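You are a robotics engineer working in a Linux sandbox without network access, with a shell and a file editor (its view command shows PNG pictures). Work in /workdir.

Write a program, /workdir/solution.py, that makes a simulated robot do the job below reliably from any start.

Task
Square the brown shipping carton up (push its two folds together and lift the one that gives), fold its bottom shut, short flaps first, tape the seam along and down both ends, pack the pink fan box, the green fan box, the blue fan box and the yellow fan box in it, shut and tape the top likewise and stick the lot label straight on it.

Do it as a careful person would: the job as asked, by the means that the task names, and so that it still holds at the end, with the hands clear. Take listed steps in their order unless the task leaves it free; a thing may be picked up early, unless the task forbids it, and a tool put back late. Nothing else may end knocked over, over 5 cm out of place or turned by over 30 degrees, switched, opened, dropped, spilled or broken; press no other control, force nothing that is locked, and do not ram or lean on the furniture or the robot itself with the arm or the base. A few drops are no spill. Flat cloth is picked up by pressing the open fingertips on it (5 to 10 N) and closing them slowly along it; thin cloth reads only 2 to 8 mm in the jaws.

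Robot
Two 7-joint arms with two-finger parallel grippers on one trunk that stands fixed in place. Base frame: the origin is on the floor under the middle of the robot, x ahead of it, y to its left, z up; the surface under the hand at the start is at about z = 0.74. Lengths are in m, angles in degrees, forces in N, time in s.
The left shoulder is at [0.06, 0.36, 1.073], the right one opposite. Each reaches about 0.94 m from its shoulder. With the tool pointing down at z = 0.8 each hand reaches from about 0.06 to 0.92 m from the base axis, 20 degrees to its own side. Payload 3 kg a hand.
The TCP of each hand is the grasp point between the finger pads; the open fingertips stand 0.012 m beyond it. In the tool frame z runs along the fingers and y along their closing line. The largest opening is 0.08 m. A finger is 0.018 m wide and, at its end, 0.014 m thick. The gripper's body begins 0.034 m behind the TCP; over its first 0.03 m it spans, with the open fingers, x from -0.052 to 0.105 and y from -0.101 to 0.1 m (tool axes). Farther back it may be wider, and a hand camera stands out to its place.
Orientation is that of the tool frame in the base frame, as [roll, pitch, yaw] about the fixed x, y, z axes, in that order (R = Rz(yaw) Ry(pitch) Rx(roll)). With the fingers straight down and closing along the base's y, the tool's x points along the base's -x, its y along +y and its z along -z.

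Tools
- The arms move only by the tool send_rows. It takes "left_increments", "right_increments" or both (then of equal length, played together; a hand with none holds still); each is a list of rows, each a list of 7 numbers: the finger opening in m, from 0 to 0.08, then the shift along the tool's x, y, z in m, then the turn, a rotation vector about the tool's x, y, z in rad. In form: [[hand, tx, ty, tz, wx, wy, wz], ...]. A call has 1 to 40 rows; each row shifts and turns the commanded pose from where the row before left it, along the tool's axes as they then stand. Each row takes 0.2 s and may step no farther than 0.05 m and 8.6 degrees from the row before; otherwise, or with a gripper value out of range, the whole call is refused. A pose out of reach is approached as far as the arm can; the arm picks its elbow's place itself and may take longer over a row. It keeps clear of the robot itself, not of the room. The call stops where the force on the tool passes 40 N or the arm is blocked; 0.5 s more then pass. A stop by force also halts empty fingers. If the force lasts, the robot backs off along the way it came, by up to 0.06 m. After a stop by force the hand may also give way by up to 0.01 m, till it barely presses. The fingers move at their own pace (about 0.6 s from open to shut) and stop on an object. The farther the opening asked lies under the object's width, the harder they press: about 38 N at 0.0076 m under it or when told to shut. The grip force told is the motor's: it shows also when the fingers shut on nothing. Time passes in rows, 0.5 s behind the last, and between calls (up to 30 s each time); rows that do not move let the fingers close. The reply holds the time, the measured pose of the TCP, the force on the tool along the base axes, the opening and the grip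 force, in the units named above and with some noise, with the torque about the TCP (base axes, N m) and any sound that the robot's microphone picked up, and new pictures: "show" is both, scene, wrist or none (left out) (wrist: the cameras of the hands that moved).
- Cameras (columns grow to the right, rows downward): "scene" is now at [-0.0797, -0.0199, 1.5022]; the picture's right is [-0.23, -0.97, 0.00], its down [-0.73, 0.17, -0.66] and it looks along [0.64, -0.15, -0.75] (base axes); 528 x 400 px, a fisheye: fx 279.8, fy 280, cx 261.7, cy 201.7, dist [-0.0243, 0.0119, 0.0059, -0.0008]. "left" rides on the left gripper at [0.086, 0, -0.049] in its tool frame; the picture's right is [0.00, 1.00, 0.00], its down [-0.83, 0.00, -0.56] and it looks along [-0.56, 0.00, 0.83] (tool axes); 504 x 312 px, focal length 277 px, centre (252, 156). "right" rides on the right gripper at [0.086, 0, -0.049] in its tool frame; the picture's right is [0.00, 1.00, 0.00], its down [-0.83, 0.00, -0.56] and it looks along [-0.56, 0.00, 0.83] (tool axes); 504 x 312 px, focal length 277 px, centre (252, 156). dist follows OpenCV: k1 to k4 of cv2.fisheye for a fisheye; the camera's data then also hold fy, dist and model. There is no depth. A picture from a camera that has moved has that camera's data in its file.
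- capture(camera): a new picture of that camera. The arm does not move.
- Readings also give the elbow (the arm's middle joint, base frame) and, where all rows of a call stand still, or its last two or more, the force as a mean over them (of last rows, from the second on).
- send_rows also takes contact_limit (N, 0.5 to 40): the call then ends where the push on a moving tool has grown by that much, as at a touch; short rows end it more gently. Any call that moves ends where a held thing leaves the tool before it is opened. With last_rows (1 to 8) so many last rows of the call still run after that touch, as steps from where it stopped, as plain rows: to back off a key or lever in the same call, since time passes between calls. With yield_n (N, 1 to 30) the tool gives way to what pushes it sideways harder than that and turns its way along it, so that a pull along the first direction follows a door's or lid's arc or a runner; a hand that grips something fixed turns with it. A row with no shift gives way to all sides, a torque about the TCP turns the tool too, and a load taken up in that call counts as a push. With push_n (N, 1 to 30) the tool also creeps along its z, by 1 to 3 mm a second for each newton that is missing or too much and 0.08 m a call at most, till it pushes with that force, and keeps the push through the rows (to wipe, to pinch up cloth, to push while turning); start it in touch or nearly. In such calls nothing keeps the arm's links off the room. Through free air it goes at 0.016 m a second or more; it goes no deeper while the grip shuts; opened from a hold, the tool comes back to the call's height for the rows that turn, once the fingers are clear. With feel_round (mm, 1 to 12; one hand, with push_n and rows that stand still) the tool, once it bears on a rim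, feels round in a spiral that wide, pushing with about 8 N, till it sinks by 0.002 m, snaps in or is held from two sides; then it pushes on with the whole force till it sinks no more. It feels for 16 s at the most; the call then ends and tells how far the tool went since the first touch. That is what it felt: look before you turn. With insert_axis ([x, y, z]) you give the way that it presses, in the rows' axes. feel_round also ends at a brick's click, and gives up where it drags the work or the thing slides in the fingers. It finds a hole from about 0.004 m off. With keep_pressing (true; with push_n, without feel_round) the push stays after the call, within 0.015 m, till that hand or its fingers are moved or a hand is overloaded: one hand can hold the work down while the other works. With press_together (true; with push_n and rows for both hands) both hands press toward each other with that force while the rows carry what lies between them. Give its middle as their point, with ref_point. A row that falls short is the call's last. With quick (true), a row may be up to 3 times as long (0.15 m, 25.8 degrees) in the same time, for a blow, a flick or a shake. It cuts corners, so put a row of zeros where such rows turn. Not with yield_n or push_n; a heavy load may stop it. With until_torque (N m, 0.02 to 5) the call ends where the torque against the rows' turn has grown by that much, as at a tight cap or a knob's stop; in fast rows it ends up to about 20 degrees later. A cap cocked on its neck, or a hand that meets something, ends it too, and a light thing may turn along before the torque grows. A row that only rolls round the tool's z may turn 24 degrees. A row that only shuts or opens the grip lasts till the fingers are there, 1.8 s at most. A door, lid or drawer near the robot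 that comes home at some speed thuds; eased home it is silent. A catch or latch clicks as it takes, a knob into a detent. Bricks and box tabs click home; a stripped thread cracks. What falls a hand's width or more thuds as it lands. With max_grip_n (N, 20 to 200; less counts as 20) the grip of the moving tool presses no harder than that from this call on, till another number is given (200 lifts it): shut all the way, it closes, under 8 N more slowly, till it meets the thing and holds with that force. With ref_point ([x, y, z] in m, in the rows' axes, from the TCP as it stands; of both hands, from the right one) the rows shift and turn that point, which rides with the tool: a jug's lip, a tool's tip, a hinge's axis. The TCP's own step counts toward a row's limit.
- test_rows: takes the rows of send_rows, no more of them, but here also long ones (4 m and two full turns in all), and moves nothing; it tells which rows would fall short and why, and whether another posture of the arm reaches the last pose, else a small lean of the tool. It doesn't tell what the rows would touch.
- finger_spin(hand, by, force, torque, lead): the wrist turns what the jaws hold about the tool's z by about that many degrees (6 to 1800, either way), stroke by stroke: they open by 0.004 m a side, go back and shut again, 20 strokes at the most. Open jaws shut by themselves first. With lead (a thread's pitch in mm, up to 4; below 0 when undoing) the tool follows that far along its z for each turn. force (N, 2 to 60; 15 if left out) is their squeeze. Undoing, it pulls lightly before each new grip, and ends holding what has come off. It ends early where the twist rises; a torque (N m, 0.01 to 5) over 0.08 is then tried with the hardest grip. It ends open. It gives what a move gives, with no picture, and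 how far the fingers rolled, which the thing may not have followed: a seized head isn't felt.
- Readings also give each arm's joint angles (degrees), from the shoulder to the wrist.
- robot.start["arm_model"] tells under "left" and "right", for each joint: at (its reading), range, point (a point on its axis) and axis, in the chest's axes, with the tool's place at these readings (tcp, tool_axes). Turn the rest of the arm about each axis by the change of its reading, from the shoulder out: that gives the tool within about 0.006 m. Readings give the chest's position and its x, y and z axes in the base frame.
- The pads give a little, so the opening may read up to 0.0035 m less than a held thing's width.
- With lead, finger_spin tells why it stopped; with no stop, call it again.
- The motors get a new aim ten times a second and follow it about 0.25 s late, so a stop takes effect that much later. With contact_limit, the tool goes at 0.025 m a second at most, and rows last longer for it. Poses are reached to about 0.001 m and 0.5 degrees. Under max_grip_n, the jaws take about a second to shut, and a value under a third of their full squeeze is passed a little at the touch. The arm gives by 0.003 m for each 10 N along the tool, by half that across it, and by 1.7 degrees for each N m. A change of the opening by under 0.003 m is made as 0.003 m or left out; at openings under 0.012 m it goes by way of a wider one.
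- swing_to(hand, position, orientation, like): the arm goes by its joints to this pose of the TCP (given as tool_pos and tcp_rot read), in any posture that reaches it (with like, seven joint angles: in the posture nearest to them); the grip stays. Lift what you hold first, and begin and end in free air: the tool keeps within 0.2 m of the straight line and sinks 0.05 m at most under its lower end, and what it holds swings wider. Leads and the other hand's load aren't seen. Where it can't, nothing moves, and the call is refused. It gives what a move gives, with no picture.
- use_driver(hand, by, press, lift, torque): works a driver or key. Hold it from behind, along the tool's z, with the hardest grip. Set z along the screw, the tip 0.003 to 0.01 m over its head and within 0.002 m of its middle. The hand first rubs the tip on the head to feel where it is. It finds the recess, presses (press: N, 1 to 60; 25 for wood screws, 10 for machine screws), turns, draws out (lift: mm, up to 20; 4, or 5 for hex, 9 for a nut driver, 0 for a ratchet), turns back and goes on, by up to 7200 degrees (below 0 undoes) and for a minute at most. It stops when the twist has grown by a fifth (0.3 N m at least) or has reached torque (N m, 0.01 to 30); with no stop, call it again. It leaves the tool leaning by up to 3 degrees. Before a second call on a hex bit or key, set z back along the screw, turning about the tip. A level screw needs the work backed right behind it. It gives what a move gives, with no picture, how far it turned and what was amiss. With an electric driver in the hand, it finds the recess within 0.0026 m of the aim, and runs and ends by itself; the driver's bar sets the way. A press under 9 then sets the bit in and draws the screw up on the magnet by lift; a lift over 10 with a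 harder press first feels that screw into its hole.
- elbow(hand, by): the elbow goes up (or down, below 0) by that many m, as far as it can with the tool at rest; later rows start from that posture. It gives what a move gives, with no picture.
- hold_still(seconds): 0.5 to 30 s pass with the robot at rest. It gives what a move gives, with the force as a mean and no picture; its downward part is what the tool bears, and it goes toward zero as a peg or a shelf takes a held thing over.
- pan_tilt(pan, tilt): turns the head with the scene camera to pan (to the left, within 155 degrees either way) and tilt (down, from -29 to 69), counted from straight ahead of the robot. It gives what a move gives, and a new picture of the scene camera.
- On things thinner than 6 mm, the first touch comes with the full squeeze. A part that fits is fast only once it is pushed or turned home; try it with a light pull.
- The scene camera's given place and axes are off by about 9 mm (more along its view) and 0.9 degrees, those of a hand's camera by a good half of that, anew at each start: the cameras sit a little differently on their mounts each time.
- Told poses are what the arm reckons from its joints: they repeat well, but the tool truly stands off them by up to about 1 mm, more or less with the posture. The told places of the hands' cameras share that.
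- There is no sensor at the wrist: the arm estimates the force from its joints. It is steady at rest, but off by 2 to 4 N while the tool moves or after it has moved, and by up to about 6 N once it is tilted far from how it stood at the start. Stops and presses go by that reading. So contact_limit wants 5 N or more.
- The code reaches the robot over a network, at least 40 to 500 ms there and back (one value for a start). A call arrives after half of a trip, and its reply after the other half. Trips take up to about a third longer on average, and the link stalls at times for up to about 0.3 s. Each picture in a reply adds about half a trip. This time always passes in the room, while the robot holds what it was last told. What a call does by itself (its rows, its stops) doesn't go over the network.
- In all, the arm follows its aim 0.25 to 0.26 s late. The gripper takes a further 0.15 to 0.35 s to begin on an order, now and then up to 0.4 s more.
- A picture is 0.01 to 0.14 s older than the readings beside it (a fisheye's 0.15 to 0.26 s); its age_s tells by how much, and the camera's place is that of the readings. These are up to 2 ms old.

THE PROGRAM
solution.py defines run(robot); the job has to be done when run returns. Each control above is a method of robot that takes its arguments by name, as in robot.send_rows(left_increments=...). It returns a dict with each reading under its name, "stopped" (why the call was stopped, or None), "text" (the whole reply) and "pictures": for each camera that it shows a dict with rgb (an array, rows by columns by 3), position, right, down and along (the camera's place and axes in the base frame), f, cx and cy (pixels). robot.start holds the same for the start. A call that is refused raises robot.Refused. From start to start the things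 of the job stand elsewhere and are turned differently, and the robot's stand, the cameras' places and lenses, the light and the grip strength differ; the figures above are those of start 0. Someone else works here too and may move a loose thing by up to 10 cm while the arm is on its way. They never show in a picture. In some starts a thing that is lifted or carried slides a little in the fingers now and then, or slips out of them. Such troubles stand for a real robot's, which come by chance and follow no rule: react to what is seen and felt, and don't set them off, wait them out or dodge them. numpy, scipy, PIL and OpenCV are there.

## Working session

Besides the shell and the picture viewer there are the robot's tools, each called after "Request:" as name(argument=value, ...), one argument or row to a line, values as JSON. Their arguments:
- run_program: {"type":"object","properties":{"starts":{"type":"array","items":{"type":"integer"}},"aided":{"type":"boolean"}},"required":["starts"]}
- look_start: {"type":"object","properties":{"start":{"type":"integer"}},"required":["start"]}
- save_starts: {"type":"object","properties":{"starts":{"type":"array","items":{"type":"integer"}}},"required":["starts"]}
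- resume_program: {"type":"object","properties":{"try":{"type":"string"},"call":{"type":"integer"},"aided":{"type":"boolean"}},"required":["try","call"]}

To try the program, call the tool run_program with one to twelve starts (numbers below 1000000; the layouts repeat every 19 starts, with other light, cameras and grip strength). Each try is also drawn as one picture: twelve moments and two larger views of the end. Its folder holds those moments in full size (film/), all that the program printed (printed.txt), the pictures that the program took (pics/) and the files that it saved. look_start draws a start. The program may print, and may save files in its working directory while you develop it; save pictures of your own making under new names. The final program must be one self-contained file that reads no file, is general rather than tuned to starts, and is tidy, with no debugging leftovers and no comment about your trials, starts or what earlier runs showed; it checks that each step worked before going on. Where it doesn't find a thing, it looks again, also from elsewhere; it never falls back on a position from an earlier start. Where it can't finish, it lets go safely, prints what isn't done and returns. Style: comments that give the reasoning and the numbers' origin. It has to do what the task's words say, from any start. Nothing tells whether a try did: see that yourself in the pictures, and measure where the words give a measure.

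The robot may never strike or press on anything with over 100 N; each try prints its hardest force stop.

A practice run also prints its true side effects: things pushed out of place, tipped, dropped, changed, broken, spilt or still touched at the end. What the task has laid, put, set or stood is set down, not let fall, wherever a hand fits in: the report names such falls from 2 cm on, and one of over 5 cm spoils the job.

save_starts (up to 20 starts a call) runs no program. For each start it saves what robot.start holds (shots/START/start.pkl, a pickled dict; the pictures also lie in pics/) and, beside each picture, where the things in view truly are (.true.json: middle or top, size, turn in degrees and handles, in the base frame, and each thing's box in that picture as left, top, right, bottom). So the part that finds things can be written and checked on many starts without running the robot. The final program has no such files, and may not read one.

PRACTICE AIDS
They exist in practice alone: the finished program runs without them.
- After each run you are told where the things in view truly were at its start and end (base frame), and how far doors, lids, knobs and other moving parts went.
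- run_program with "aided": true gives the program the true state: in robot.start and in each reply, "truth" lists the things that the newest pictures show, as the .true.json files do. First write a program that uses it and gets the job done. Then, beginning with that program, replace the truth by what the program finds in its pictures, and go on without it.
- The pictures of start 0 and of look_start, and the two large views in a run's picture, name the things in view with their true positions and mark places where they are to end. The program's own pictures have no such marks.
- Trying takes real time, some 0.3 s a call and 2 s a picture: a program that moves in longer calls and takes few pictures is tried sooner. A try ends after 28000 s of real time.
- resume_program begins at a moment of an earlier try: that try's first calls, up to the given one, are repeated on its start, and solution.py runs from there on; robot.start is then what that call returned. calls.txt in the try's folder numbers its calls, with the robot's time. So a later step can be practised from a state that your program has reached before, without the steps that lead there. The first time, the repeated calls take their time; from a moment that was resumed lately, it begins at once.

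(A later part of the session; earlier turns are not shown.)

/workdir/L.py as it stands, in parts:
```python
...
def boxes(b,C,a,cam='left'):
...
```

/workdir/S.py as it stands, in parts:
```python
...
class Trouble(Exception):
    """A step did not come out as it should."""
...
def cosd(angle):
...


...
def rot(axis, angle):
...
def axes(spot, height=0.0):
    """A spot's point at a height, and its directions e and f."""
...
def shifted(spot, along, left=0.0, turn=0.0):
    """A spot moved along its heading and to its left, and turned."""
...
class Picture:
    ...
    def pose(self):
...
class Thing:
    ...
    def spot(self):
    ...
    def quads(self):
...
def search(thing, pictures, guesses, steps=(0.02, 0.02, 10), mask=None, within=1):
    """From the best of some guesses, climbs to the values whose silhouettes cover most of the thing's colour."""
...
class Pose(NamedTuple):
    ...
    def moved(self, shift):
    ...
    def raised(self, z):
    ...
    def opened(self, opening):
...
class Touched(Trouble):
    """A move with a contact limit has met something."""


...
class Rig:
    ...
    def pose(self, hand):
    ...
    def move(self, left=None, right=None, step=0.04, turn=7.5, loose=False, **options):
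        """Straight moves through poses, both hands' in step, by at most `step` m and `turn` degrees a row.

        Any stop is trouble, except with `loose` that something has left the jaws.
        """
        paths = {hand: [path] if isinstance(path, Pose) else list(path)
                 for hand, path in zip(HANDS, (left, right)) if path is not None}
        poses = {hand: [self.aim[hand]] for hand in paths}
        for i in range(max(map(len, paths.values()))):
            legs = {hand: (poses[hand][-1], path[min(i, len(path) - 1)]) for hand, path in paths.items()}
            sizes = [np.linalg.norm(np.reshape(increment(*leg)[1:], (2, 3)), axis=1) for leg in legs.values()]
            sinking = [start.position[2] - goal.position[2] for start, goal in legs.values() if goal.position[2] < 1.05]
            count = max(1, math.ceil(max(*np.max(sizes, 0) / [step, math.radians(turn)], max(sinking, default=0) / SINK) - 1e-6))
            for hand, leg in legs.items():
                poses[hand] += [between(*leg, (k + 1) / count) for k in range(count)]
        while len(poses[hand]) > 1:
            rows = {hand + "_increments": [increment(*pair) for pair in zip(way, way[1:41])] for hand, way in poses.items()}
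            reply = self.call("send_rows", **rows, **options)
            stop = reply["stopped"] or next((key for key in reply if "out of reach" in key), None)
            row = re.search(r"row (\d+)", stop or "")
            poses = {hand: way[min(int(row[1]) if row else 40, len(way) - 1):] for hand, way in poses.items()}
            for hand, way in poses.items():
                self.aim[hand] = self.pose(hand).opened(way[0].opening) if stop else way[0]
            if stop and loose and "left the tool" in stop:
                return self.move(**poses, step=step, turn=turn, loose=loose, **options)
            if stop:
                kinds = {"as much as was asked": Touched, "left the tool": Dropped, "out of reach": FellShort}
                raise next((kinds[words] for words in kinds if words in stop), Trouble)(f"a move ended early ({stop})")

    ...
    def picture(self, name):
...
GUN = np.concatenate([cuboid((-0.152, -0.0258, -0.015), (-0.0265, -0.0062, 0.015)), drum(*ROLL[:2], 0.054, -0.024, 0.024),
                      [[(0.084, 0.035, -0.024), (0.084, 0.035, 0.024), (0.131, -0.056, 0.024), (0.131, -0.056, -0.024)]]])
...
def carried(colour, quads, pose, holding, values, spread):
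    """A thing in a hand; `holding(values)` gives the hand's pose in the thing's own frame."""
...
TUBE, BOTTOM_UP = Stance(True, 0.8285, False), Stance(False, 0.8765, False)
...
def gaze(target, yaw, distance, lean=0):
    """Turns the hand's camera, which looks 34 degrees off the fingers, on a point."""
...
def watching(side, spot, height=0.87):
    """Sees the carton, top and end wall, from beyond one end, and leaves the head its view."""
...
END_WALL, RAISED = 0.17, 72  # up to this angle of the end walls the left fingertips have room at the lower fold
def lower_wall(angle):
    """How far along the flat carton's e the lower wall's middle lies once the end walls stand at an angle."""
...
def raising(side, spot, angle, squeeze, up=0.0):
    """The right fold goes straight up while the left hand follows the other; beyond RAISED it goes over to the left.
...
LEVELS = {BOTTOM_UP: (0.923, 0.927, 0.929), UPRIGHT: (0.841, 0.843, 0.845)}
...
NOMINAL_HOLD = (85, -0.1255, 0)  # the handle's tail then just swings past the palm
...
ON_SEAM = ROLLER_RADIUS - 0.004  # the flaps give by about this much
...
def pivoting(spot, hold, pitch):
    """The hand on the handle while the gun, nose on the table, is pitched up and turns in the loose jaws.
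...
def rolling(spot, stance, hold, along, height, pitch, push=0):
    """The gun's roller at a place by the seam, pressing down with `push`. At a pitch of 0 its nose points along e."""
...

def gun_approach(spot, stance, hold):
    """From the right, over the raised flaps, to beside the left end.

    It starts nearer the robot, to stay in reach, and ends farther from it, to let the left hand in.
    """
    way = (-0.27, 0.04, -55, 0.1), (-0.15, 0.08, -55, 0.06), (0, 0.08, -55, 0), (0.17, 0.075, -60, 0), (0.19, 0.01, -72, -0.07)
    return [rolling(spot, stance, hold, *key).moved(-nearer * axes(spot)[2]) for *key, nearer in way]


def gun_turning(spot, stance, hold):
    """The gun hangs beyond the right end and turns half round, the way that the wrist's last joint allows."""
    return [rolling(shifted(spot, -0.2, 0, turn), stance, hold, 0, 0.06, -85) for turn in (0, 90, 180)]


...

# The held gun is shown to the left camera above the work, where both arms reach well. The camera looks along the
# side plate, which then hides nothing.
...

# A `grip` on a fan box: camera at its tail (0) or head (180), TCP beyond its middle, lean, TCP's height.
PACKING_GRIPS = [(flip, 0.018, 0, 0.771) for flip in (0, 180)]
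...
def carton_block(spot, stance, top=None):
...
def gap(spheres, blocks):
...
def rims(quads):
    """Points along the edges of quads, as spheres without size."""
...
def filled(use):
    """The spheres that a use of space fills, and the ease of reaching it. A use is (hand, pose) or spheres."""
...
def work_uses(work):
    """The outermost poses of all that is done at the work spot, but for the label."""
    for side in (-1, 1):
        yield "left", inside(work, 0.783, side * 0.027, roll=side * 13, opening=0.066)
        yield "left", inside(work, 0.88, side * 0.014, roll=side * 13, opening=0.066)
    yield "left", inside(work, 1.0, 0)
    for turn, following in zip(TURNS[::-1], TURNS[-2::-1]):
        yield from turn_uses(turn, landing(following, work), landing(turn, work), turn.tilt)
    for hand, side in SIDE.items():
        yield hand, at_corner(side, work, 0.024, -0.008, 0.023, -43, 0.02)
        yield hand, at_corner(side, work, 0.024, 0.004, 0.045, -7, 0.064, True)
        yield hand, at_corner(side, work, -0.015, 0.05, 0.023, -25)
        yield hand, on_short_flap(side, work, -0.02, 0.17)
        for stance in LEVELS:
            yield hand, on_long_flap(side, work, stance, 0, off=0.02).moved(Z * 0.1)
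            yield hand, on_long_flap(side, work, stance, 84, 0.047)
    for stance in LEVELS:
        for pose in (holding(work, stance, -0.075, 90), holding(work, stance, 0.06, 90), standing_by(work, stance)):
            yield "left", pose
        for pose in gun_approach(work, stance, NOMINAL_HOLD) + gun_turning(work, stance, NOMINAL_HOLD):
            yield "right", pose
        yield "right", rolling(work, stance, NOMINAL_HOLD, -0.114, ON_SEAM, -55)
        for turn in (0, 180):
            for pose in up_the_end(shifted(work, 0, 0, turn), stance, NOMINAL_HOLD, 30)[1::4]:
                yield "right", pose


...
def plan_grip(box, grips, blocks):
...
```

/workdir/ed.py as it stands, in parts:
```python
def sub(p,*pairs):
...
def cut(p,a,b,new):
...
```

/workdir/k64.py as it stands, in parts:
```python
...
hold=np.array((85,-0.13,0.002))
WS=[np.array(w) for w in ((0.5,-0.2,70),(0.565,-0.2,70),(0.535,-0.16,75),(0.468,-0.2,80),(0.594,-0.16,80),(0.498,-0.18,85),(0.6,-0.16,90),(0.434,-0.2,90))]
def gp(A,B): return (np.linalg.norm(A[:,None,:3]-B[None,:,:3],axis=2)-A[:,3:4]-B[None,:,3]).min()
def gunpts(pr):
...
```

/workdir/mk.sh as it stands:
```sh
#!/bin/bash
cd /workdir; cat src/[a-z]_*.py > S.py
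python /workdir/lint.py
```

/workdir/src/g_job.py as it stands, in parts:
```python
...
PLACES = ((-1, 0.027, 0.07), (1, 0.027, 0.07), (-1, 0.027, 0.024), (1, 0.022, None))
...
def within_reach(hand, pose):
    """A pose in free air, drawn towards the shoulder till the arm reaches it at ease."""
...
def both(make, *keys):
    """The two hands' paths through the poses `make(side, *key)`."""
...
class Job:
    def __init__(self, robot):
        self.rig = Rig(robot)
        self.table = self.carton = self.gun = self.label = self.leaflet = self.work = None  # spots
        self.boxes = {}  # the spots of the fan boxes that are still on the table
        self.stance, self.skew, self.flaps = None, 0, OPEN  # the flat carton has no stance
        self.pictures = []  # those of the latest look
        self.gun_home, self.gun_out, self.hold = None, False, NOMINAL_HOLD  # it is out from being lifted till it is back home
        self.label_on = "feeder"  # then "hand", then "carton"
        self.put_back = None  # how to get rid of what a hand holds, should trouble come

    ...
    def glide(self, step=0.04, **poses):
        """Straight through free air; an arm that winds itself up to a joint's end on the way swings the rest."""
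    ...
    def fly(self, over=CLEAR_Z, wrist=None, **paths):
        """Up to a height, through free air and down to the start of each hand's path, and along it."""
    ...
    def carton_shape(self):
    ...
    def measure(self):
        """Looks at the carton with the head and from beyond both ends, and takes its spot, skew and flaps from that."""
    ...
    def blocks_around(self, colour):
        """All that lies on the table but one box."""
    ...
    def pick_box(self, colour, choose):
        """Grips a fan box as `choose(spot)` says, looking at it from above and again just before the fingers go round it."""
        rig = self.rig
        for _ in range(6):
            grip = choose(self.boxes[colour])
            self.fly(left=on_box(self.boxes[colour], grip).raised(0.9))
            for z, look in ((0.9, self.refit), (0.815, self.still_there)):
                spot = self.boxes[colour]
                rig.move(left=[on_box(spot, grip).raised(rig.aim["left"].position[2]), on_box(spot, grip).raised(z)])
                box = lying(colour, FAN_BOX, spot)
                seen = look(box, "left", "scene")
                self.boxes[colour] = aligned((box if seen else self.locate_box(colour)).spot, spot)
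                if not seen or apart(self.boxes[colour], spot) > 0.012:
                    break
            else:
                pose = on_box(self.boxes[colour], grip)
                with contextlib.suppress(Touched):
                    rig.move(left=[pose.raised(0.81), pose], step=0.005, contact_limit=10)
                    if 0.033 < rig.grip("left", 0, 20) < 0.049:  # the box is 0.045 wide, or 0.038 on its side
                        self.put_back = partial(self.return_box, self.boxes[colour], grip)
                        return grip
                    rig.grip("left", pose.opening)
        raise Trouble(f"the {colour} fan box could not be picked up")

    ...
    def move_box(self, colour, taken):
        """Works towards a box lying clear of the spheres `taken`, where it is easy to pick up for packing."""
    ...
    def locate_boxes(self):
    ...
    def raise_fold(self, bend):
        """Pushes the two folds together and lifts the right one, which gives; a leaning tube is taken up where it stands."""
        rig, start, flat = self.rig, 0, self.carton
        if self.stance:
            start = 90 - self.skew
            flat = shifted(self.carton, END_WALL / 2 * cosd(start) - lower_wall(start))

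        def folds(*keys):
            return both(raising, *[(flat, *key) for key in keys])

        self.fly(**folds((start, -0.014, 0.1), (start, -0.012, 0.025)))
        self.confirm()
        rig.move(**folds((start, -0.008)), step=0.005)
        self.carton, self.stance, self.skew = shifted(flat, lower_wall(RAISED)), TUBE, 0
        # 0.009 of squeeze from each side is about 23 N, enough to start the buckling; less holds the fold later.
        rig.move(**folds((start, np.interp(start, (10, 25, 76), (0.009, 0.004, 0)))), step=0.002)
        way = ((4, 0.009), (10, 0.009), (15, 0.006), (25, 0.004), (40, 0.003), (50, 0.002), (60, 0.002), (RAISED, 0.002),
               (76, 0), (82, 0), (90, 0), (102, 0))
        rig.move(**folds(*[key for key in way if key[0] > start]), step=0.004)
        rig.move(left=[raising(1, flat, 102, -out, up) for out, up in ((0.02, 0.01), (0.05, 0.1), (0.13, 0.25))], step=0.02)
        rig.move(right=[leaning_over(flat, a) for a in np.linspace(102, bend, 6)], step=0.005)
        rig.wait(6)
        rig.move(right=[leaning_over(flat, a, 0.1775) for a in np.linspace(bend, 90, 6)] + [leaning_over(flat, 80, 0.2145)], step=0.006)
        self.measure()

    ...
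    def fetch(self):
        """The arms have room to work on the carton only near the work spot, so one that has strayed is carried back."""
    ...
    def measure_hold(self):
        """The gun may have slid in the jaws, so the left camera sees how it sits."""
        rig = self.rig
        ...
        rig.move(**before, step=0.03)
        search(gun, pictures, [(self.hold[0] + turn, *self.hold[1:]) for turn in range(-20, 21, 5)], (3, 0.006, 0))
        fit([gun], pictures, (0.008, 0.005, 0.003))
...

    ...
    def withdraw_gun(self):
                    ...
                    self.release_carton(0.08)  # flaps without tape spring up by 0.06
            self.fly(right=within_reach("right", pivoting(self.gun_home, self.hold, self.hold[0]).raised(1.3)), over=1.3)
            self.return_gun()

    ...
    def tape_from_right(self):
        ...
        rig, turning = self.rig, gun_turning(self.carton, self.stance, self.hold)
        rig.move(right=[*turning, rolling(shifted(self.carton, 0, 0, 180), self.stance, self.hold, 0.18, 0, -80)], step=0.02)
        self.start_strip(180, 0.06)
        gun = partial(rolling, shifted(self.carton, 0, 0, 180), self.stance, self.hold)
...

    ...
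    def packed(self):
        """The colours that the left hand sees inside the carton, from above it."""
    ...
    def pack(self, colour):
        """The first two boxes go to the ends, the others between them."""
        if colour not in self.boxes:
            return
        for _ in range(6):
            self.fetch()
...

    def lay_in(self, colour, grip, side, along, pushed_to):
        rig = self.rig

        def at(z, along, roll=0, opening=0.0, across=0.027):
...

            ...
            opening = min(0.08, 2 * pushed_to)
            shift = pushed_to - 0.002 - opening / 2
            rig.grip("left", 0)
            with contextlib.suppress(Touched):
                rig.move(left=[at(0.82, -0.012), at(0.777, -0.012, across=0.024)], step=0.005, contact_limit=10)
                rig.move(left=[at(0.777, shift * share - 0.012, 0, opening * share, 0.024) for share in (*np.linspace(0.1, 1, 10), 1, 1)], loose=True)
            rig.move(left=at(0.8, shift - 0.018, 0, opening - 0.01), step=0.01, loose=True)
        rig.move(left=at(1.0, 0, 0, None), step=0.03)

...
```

```bash
cd /workdir && python - <<'EOF'
from ed import *
# --- packing
sub('c_rig','''kinds = {"as much as was asked": Touched, "left the tool": Dropped, "out of reach": FellShort}''','''kinds = {"as much as was asked": Touched, "blocked": Touched, "left the tool": Dropped, "out of reach": FellShort}''')
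sub('c_rig','"""A move with a contact limit has met something."""','"""The arm, or a hand with a contact limit, has met something."""')
sub('g_job','''        with contextlib.suppress(Touched):
            rig.move(left=[at(0.825, along, 13), at(0.783, along, 13)], step=0.005, contact_limit=10)
        rig.grip("left", 0.058)
''','''        for along in (along, along - 0.006):  # a finger that lands on a packed box tries again nearer to the middle
            with contextlib.suppress(Touched):
                rig.move(left=[at(0.825, along, 13), at(0.783, along, 13)], step=0.005, contact_limit=10)
            if rig.pose("left").position[2] < 0.798:
                break
        rig.move(left=rig.pose("left").opened(0))  # this takes the wrist off a flap that it may have come to rest on
        rig.grip("left", 0.058)
''')
sub('g_job','''            shift = pushed_to - 0.002 - opening / 2
            rig.grip("left", 0)
            with contextlib.suppress(Touched):
                rig.move(left=[at(0.82, -0.012), at(0.777, -0.012, across=0.024)], step=0.005, contact_limit=10)
                rig.move(left=[at(0.777, shift * share - 0.012, 0, opening * share, 0.024) for share in (*np.linspace(0.1, 1, 10), 1, 1)], loose=True)
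            rig.move(left=at(0.8, shift - 0.018, 0, opening - 0.01), step=0.01, loose=True)
''','''            first, last = along - 0.039, pushed_to - 0.014 - opening / 2
            rig.grip("left", 0)
            with contextlib.suppress(Touched):
                rig.move(left=[at(0.82, first), at(0.777, first, across=0.024)], step=0.005, contact_limit=10)
                shares = *np.linspace(0.1, 1, 10), 1, 1
                rig.move(left=[at(0.777, first + (last - first) * share, 0, opening * share, 0.024) for share in shares], loose=True)
            rig.move(left=at(0.8, last - 0.006, 0, opening - 0.01), step=0.01, loose=True)
''')
cut('g_job','''        if colour not in self.boxes:
            return
''','''    def lay_in(self''','''        for _ in range(7):
            if self.offered == colour and colour in self.packed():  # it may have got there in spite of trouble
                self.boxes.pop(colour, None)
                return self.measure()
            self.fetch()
            self.locate_boxes()
            try:
                grip = self.pick_box(colour, lambda spot: plan_grip(spot, PACKING_GRIPS, self.blocks_around(colour)))
                self.offered = colour
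                self.lay_in(colour, grip, *PLACES[-len(self.boxes)])
            except NoRoom:
                self.move_box(colour, rims(self.carton_shape().quads()))
            except Dropped:
                self.put_back = None
        raise Trouble(f"the {colour} fan box could not be packed")

''')
sub('g_job','''        self.boxes = {}  # the spots of the fan boxes that are still on the table
''','''        self.boxes, self.offered = {}, None  # the spots of the fan boxes on the table, and the last one taken to the carton
''')
# --- raising a tube that has sunk back
cut('g_job','''        rig, start, flat = self.rig, 0, self.carton
''','''        self.fly(**folds((start, -0.014, 0.1)''','''        rig, start, flat = self.rig, 0, self.carton
        if self.stance:
            start = 90 - self.skew
            flat = shifted(self.carton, END_WALL / 2 * cosd(start) - lower_wall(RAISED))

        def folds(*keys):
            if not start:
                return both(raising, *[(flat, *key) for key in keys])
            # The left hand could not reach much farther, so now the lower wall stays put and the right fold swings round it.
            return {"left": [raising(1, flat, max(angle, RAISED), *rest) for angle, *rest in keys],
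                    "right": [raising(-1, shifted(flat, lower_wall(RAISED) - lower_wall(angle)), angle, *rest) for angle, *rest in keys]}

''')
sub('g_job','''            self.fly(right=within_reach("right", pivoting(self.gun_home, self.hold, self.hold[0]).raised(1.3)), over=1.3)
''','''            self.glide(right=within_reach("right", pivoting(self.gun_home, self.hold, self.hold[0]).raised(1.3)), step=0.03)
''')
EOF
cat ed.py; grep -n "def pack" -A22 src/g_job.py | sed -n 8,32p; ./mk.sh
cat > k67.py <<'EOF'
from k64 import *
for pitch,along,far in ((-80,-0.29,0.02),(-75,-0.28,0.02),(-70,-0.27,0.03)):
  for dist,lean,dy in ((0.33,21,180),(0.33,28,180),(0.36,24,170)):
    r=[]
    for w in WS:
        for st in LEVELS:
            pr=rolling(w,st,hold,along,0.8-LEVELS[st][2],pitch).moved(far*axes(w)[2]); hi=rolling(w,st,hold,along,0.06,pitch)
            G=gunpts(pr); tgt=G[:,:3].mean(0)+Z*0.04
            pl=gaze(tgt,w[2]+dy,dist,lean); L,el=filled(('left',pl)); R,e=filled(('right',pr))
            cb=[carton_block(w,st,LEVELS[st][2]+0.062)]
            r.append((gp(L,G),gp(L,R),gap(L,cb),gap(G,cb),e*8,filled(('right',hi))[1]*8,el*8))
    r=np.array(r); print(pitch,along,dist,lean,dy,'min',r.min(0).round(3), (tgt-axes(w)[0])@rot(Z,w[2]))
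EOF
python k67.py
```

```text
def sub(p,*pairs):
    p='/workdir/src/'+p+'.py'; s=open(p).read()
    for a,b in zip(pairs[::2],pairs[1::2]):
        assert s.count(a)>=1,(p,a); s=s.replace(a,b)
    open(p,'w').write(s)
def cut(p,a,b,new):
    p='/workdir/src/'+p+'.py'; s=open(p).read(); i=s.index(a); j=s.index(b,i) if b else len(s)
    open(p,'w').write(s[:i]+new+s[j:])
699-
700:    def pack(self, colour):
701-        """The first two boxes go to the ends, the others between them."""
702-        for _ in range(7):
703-            if self.offered == colour and colour in self.packed():  # it may have got there in spite of trouble
704-                self.boxes.pop(colour, None)
705-                return self.measure()
706-            self.fetch()
707-            self.locate_boxes()
708-            try:
709-                grip = self.pick_box(colour, lambda spot: plan_grip(spot, PACKING_GRIPS, self.blocks_around(colour)))
710-                self.offered = colour
711-                self.lay_in(colour, grip, *PLACES[-len(self.boxes)])
712-            except NoRoom:
713-                self.move_box(colour, rims(self.carton_shape().quads()))
714-            except Dropped:
715-                self.put_back = None
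716-        raise Trouble(f"the {colour} fan box could not be packed")
717-
718-    def lay_in(self, colour, grip, side, along, pushed_to):
719-        rig = self.rig
720-
721-        def at(z, along, roll=0, opening=0.0, across=0.027):
722-            return inside(self.carton, z, side * along, across, side * roll, opening)
-80 -0.29 0.33 21 180 min [ 0.175  0.091  0.103  0.067 30.031 40.436 -1.   ] [-0.2714 -0.0442  0.9318]
-80 -0.29 0.33 28 180 min [ 0.171  0.115  0.073  0.067 30.031 40.436 -1.   ] [-0.2714 -0.0442  0.9318]
-80 -0.29 0.36 24 170 min [ 0.205  0.13   0.109  0.067 30.031 40.436 -1.   ] [-0.2714 -0.0442  0.9318]
-75 -0.28 0.33 21 180 min [ 0.175  0.111  0.105  0.068 30.47  40.615 -1.   ] [-0.2695 -0.0442  0.9331]
-75 -0.28 0.33 28 180 min [ 0.171  0.136  0.075  0.068 30.47  40.615 -1.   ] [-0.2695 -0.0442  0.9331]
-75 -0.28 0.36 24 170 min [ 0.204  0.15   0.111  0.068 30.47  40.615 -1.   ] [-0.2695 -0.0442  0.9331]
-70 -0.27 0.33 21 180 min [ 0.174  0.132  0.105  0.067 32.69  40.329 -1.   ] [-0.2676 -0.0542  0.9337]
-70 -0.27 0.33 28 180 min [ 0.172  0.157  0.075  0.067 32.69  40.329 -1.   ] [-0.2676 -0.0542  0.9337]
-70 -0.27 0.36 24 170 min [ 0.205  0.171  0.112  0.067 32.69  40.329 -1.   ] [-0.2676 -0.0542  0.9337]
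```

```bash
cd /workdir && cat > k67.py <<'EOF'
from k64 import *
pitch,along,far=-75,-0.28,0.02
for dist in (0.33,0.36,0.39):
 for lean in (21,28,34):
  for dy in (180,170,160):
    r=[]
    for w in WS:
        st=BOTTOM_UP
        pr=rolling(w,st,hold,along,0.8-LEVELS[st][2],pitch).moved(far*axes(w)[2])
        G=gunpts(pr); tgt=axes(shifted(w,-0.27,-0.02),0.94)[0]
        pl=gaze(tgt,w[2]+dy,dist,lean); L,el=filled(('left',pl)); R,e=filled(('right',pr))
        cb=[carton_block(w,st,LEVELS[st][2]+0.062)]
        r.append((gp(L,R),gap(L,cb),el*8))
    r=np.array(r); print(dist,lean,dy,'min',r.min(0)[:2].round(3),r[:,2].round())
EOF
python k67.py
```

```text
0.33 21 180 min [0.112 0.112] [19. -1. 23. 28. -1. 27. -1. 36.]
0.33 21 170 min [0.109 0.112] [-1. -1. -1.  9. -1.  8. -1. 24.]
0.33 21 160 min [0.107 0.112] [-1. -1. -1. -1. -1. -1. -1.  1.]
0.33 28 180 min [0.136 0.082] [33. 12. 36. 42. 19. 42. 19. 50.]
0.33 28 170 min [0.132 0.082] [10. -1. 16. 27. -1. 27. -1. 39.]
0.33 28 160 min [0.13  0.086] [-1. -1. -1. -1. -1. -1. -1. 22.]
0.33 34 180 min [0.157 0.05 ] [41. 23. 44. 50. 30. 50. 32. 59.]
0.33 34 170 min [0.153 0.05 ] [20. -1. 24. 35. -1. 36.  7. 48.]
0.33 34 160 min [0.151 0.058] [-1. -1. -1. 10. -1. 11. -1. 32.]
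0.36 21 180 min [0.141 0.129] [23. -1. 26. 33.  0. 32. -1. 41.]
0.36 21 170 min [0.137 0.129] [-1. -1. -1. 14. -1. 13. -1. 29.]
0.36 21 160 min [0.134 0.129] [-1. -1. -1. -1. -1. -1. -1.  7.]
0.36 28 180 min [0.164 0.096] [36. 16. 39. 46. 24. 46. 26. 55.]
0.36 28 170 min [0.161 0.096] [12. -1. 18. 30. -1. 30. -1. 44.]
0.36 28 160 min [0.158 0.102] [-1. -1. -1. -1. -1. -1. -1. 26.]
0.36 34 180 min [0.185 0.061] [44. 27. 47. 54. 34. 54. 37. 63.]
0.36 34 170 min [0.181 0.061] [22. -1. 27. 39.  4. 39. 15. 52.]
0.36 34 160 min [0.179 0.073] [-1. -1. -1. 13. -1. 15. -1. 36.]
0.39 21 180 min [0.156 0.146] [25. -1. 29. 36.  7. 36.  8. 45.]
0.39 21 170 min [0.162 0.146] [-1. -1. -1. 17. -1. 17. -1. 33.]
0.39 21 160 min [0.162 0.146] [-1. -1. -1. -1. -1. -1. -1. 12.]
0.39 28 180 min [0.193 0.11 ] [39. 20. 42. 50. 28. 50. 31. 59.]
0.39 28 170 min [0.19 0.11] [14. -1. 19. 33. -1. 33.  1. 47.]
0.39 28 160 min [0.187 0.118] [-1. -1. -1.  0. -1.  3. -1. 29.]
0.39 34 180 min [0.213 0.073] [47. 30. 49. 58. 38. 58. 42. 66.]
0.39 34 170 min [0.21  0.073] [24. -1. 28. 42.  8. 43. 19. 56.]
0.39 34 160 min [0.208 0.087] [-1. -1. -1. 15. -1. 17. -1. 38.]
```

```bash
cd /workdir && python - <<'EOF'
from ed import *
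cut('e_poses','''def gun_approach(''','''def gun_turning(''','''def showing(spot, stance):
    """The gun hangs low over the table beyond the right end; the left camera looks along its side plate, which then hides nothing."""
    return {"left": gaze(axes(shifted(spot, -0.27, -0.04), 0.94)[0], spot[2] + 180, 0.34, 29),
            "right": rolling(shifted(spot, 0, -0.02), stance, NOMINAL_HOLD, -0.28, 0.8 - LEVELS[stance][2], -75)}


def gun_approach(spot, stance, hold):
    """From the right, over the raised flaps, to beside the left end.

    It passes nearer the robot, to stay in reach, and ends farther from it, to let the left hand in.
    """
    way = (-0.27, 0.06, -75, 0), (-0.15, 0.08, -55, 0.06), (0, 0.08, -55, 0), (0.17, 0.075, -60, 0), (0.19, 0.01, -72, -0.07)
    return [rolling(spot, stance, hold, *key).moved(-nearer * axes(spot)[2]) for *key, nearer in way]


''')
cut('e_poses','''# The held gun is shown to the left camera''','''# A `grip` on a fan box''','')
sub('f_plan','''        yield "right", rolling(work, stance, NOMINAL_HOLD, -0.114, ON_SEAM, -55)
''','''        yield "right", rolling(work, stance, NOMINAL_HOLD, -0.114, ON_SEAM, -55)
        yield from showing(work, stance).items()
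''')
cut('g_job','''        rig = self.rig
        rig.move(right=gun_approach(self.carton, self.stance, self.hold)[0], step=0.025)
''','''        search(gun, pictures, [(self.hold[0] + turn''','''        rig, (left, right) = self.rig, showing(self.carton, self.stance).values()
        rig.move(right=[right.raised(max(right.position[2], rig.aim["right"].position[2])), right], step=0.025)
        self.fly(left=[watching(1, self.carton), left])
        gun, pictures = carried("gun", GUN, rig.pose("right"), gun_holding, self.hold, (6, 0.006, 0.004)), [rig.picture("left")]
        rig.move(left=watching(1, self.carton))
''')
sub('g_job','''        rig.move(right=[*turning, rolling(shifted(self.carton, 0, 0, 180), self.stance, self.hold, 0.18, 0, -80)], step=0.02)
''','''        beside = rolling(shifted(self.carton, 0, 0, 180), self.stance, self.hold, 0.18, 0, -80)
        rig.move(right=[gun_approach(self.carton, self.stance, self.hold)[0], *turning, beside], step=0.02)
''')
EOF
./mk.sh; cat k30.py | head -40; timeout 550 python k30.py 2>&1 | tail -22 | cut -c1-200
```

```text
from k35 import *
class Fake(Job):
    def __init__(s,n):
        s.table,s.carton,s.gun,s.label,s.leaflet,s.boxes=layout(n); s.stance=None; s.flaps=OPEN; s.skew=0; s.out=[]
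    def locate_boxes(s): pass
    def pick_box(s,c,choose): s.c=c; g=choose(s.boxes[c]); s.g=g; return g
    def set_box_down(s,spot,grip): s.out.append(f'{s.c[0]}{grip[2] or ""}>{spot[0]:.2f},{spot[1]:.2f}'); s.boxes[s.c]=spot
    def slide_box(s,c):
        p,sh=plan_slide(s.boxes[c],s.table,s.blocks_around(c)); s.boxes[c]=s.boxes[c]+sh; s.out.append(f'slide {c[0]} {sh[:2].round(2)}')
    def drag(s,goal,top,o=(0,0)): s.out.append(f"drag{s.carton.round(2)}{(goal-s.carton).round(2)} o{np.round(o,3)} e{min(trials(drag_uses(s.carton,goal,top,o),s.fixed_blocks())):.1f} g{min(pair(*dragging(s.carton,goal,h,top,o).values()) for h in (0,.5,1)):.3f}"); s.carton=goal
    def lay_in(s,c,*a): s.out.append('['+c[0]+']')
    def packed(s): return BOX_COLOURS
    def measure(s): pass
for n in (map(int,sys.argv[1:]) if sys.argv[1:] else range(19)):
    j=Fake(n); t=time.time()
    try:
        j.make_room(); j.stance=UPRIGHT; j.carton=j.work
        for c in BOX_COLOURS: j.pack(c)
    except Trouble as e: j.out.append('TROUBLE '+str(e))
    print(n,*j.out,round(time.time()-t))
Traceback (most recent call last):
  File "/workdir/k30.py", line 18, in <module>
    for c in BOX_COLOURS: j.pack(c)
                          ~~~~~~^^^
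  File "/workdir/S.py", line 2017, in pack
    if self.offered == colour and colour in self.packed():  # it may have got there in spite of trouble
       ^^^^^^^^^^^^
AttributeError: 'Fake' object has no attribute 'offered'
```

```bash
cd /workdir && sed -i 's/s.skew=0; s.out=\[\]/s.skew=0; s.out=[]; s.offered=None/; s/print(n,\*j.out/print(n,j.work.round(2),*j.out/' k30.py; timeout 570 python k30.py 2>&1 | tail -22 | cut -c1-170; ./dev.py
```

```text
0 [ 0.52 -0.2  70.  ] g>0.48,0.05 p>0.60,0.20 [p] [g] [b] y12>0.81,0.14 [y] 1
1 [ 0.47 -0.18 80.  ] p>0.42,0.29 g>0.60,0.32 [p] [g] [b] [y] 2
2 [ 0.6  -0.16 90.  ] g>0.69,0.32 p>0.54,0.11 drag[ 0.73 -0.34 91.05][-0.08  0.02 -1.05] o[0.05  0.075] e2.2 g0.045 [p] [g] [b] y>0.81,0.23 [y] 2
3 [ 0.47 -0.2  80.  ] slide g [0.01 0.07] p>0.39,0.17 [p] g>0.42,0.11 [g] [b] [y] 2
4 [ 0.48 -0.18 80.  ] p>0.42,0.20 drag[ 0.53 -0.16 89.87][-0.01  0.02  0.13] o[0. 0.] e3.9 g0.043 [p] [g] [b] [y] 2
5 [ 0.58 -0.18 80.  ] p>0.54,0.17 drag[ 0.66 -0.23 71.23][-0.01 -0.01  3.77] o[0. 0.] e3.8 g0.039 [p] [g] [b] [y] 1
6 [ 0.57 -0.18 80.  ] p>0.81,0.32 drag[  0.71  -0.25 119.78][ -0.07   0.03 -24.78] o[0. 0.] e2.2 g0.029 [p] [g] [b] slide y [0.01 0.05] y>0.81,0.26 [y] 2
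7 [ 0.5 -0.2 70. ] g>0.42,0.05 p>0.48,0.26 drag[ 0.57 -0.39 96.23][-0.05  0.05 -1.23] o[0.    0.025] e1.9 g0.053 [p] [g] [b] [y] 1
8 [ 0.52 -0.2  70.  ] g>0.48,0.05 p>0.66,0.20 drag[  0.65  -0.38 104.9 ][-0.06  0.06 -9.9 ] o[0.05 0.  ] e1.4 g0.041 [p] [g] [b] slide y [0.01 0.03] y>0.81,0.11 [y] 1
9 [ 0.5 -0.2 75. ] g>0.45,0.35 p>0.75,0.38 drag[ 0.56 -0.2  90.01][-0.01  0.02 -5.01] o[0. 0.] e4.0 g0.041 [p] [g] [b] [y] 3
10 [ 0.52 -0.2  70.  ] g>0.45,0.11 p>0.66,0.26 [p] [g] [b] [y] 2
11 [ 0.51 -0.2  80.  ] p>0.48,0.38 drag[  0.6   -0.23 107.57][ -0.06   0.05 -22.57] o[0. 0.] e1.6 g0.032 [p] [g] [b] [y] 2
12 [ 0.48 -0.2  75.  ] g>0.78,0.23 drag[  0.5   -0.31 107.12][ 0.01  0.01 -7.12] o[0. 0.] e3.2 g0.050 [p] [g] [b] [y] 2
13 [ 0.5  -0.18 85.  ] g>0.42,0.35 p>0.42,0.14 drag[ 0.6  -0.24 95.01][-0.07  0.04 -5.01] o[0. 0.] e3.7 g0.043 [p] [g] [b] slide y [0.07 0.  ] [y] 4
14 [ 0.54 -0.2  85.  ] p>0.78,0.38 drag[ 0.61 -0.2  91.31][-0.03  0.   -1.31] o[0. 0.] e4.0 g0.042 [p] [g] [b] [y] 2
15 [ 0.56 -0.18 70.  ] g>0.51,0.08 p>0.75,0.11 drag[ 0.59 -0.34 98.2 ][ -0.02   0.04 -13.2 ] o[0. 0.] e3.4 g0.042 [p] [g] [b] y>0.81,0.17 [y] 2
16 [ 0.43 -0.2  90.  ] b12>0.57,0.26 g>0.42,0.35 p>0.75,0.29 drag[  0.54  -0.16 176.  ][ -0.04   0.05 -30.  ] o[0.1 0. ] e2.7 g0.029 drag[  0.5   -0.11 146.  ][ -0.04   0
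17 [ 0.54 -0.16 75.  ] p>0.48,0.29 drag[ 0.64 -0.31 92.66][-0.06  0.03  2.34] o[0. 0.] e1.4 g0.045 [p] [g] [b] y-24>0.81,0.17 [y] 2
18 [ 0.59 -0.16 80.  ] p>0.72,0.20 drag[  0.69  -0.27 118.96][ -0.03   0.03 -28.96] o[0. 0.] e2.2 g0.028 [p] [g] [b] [y] 2
```

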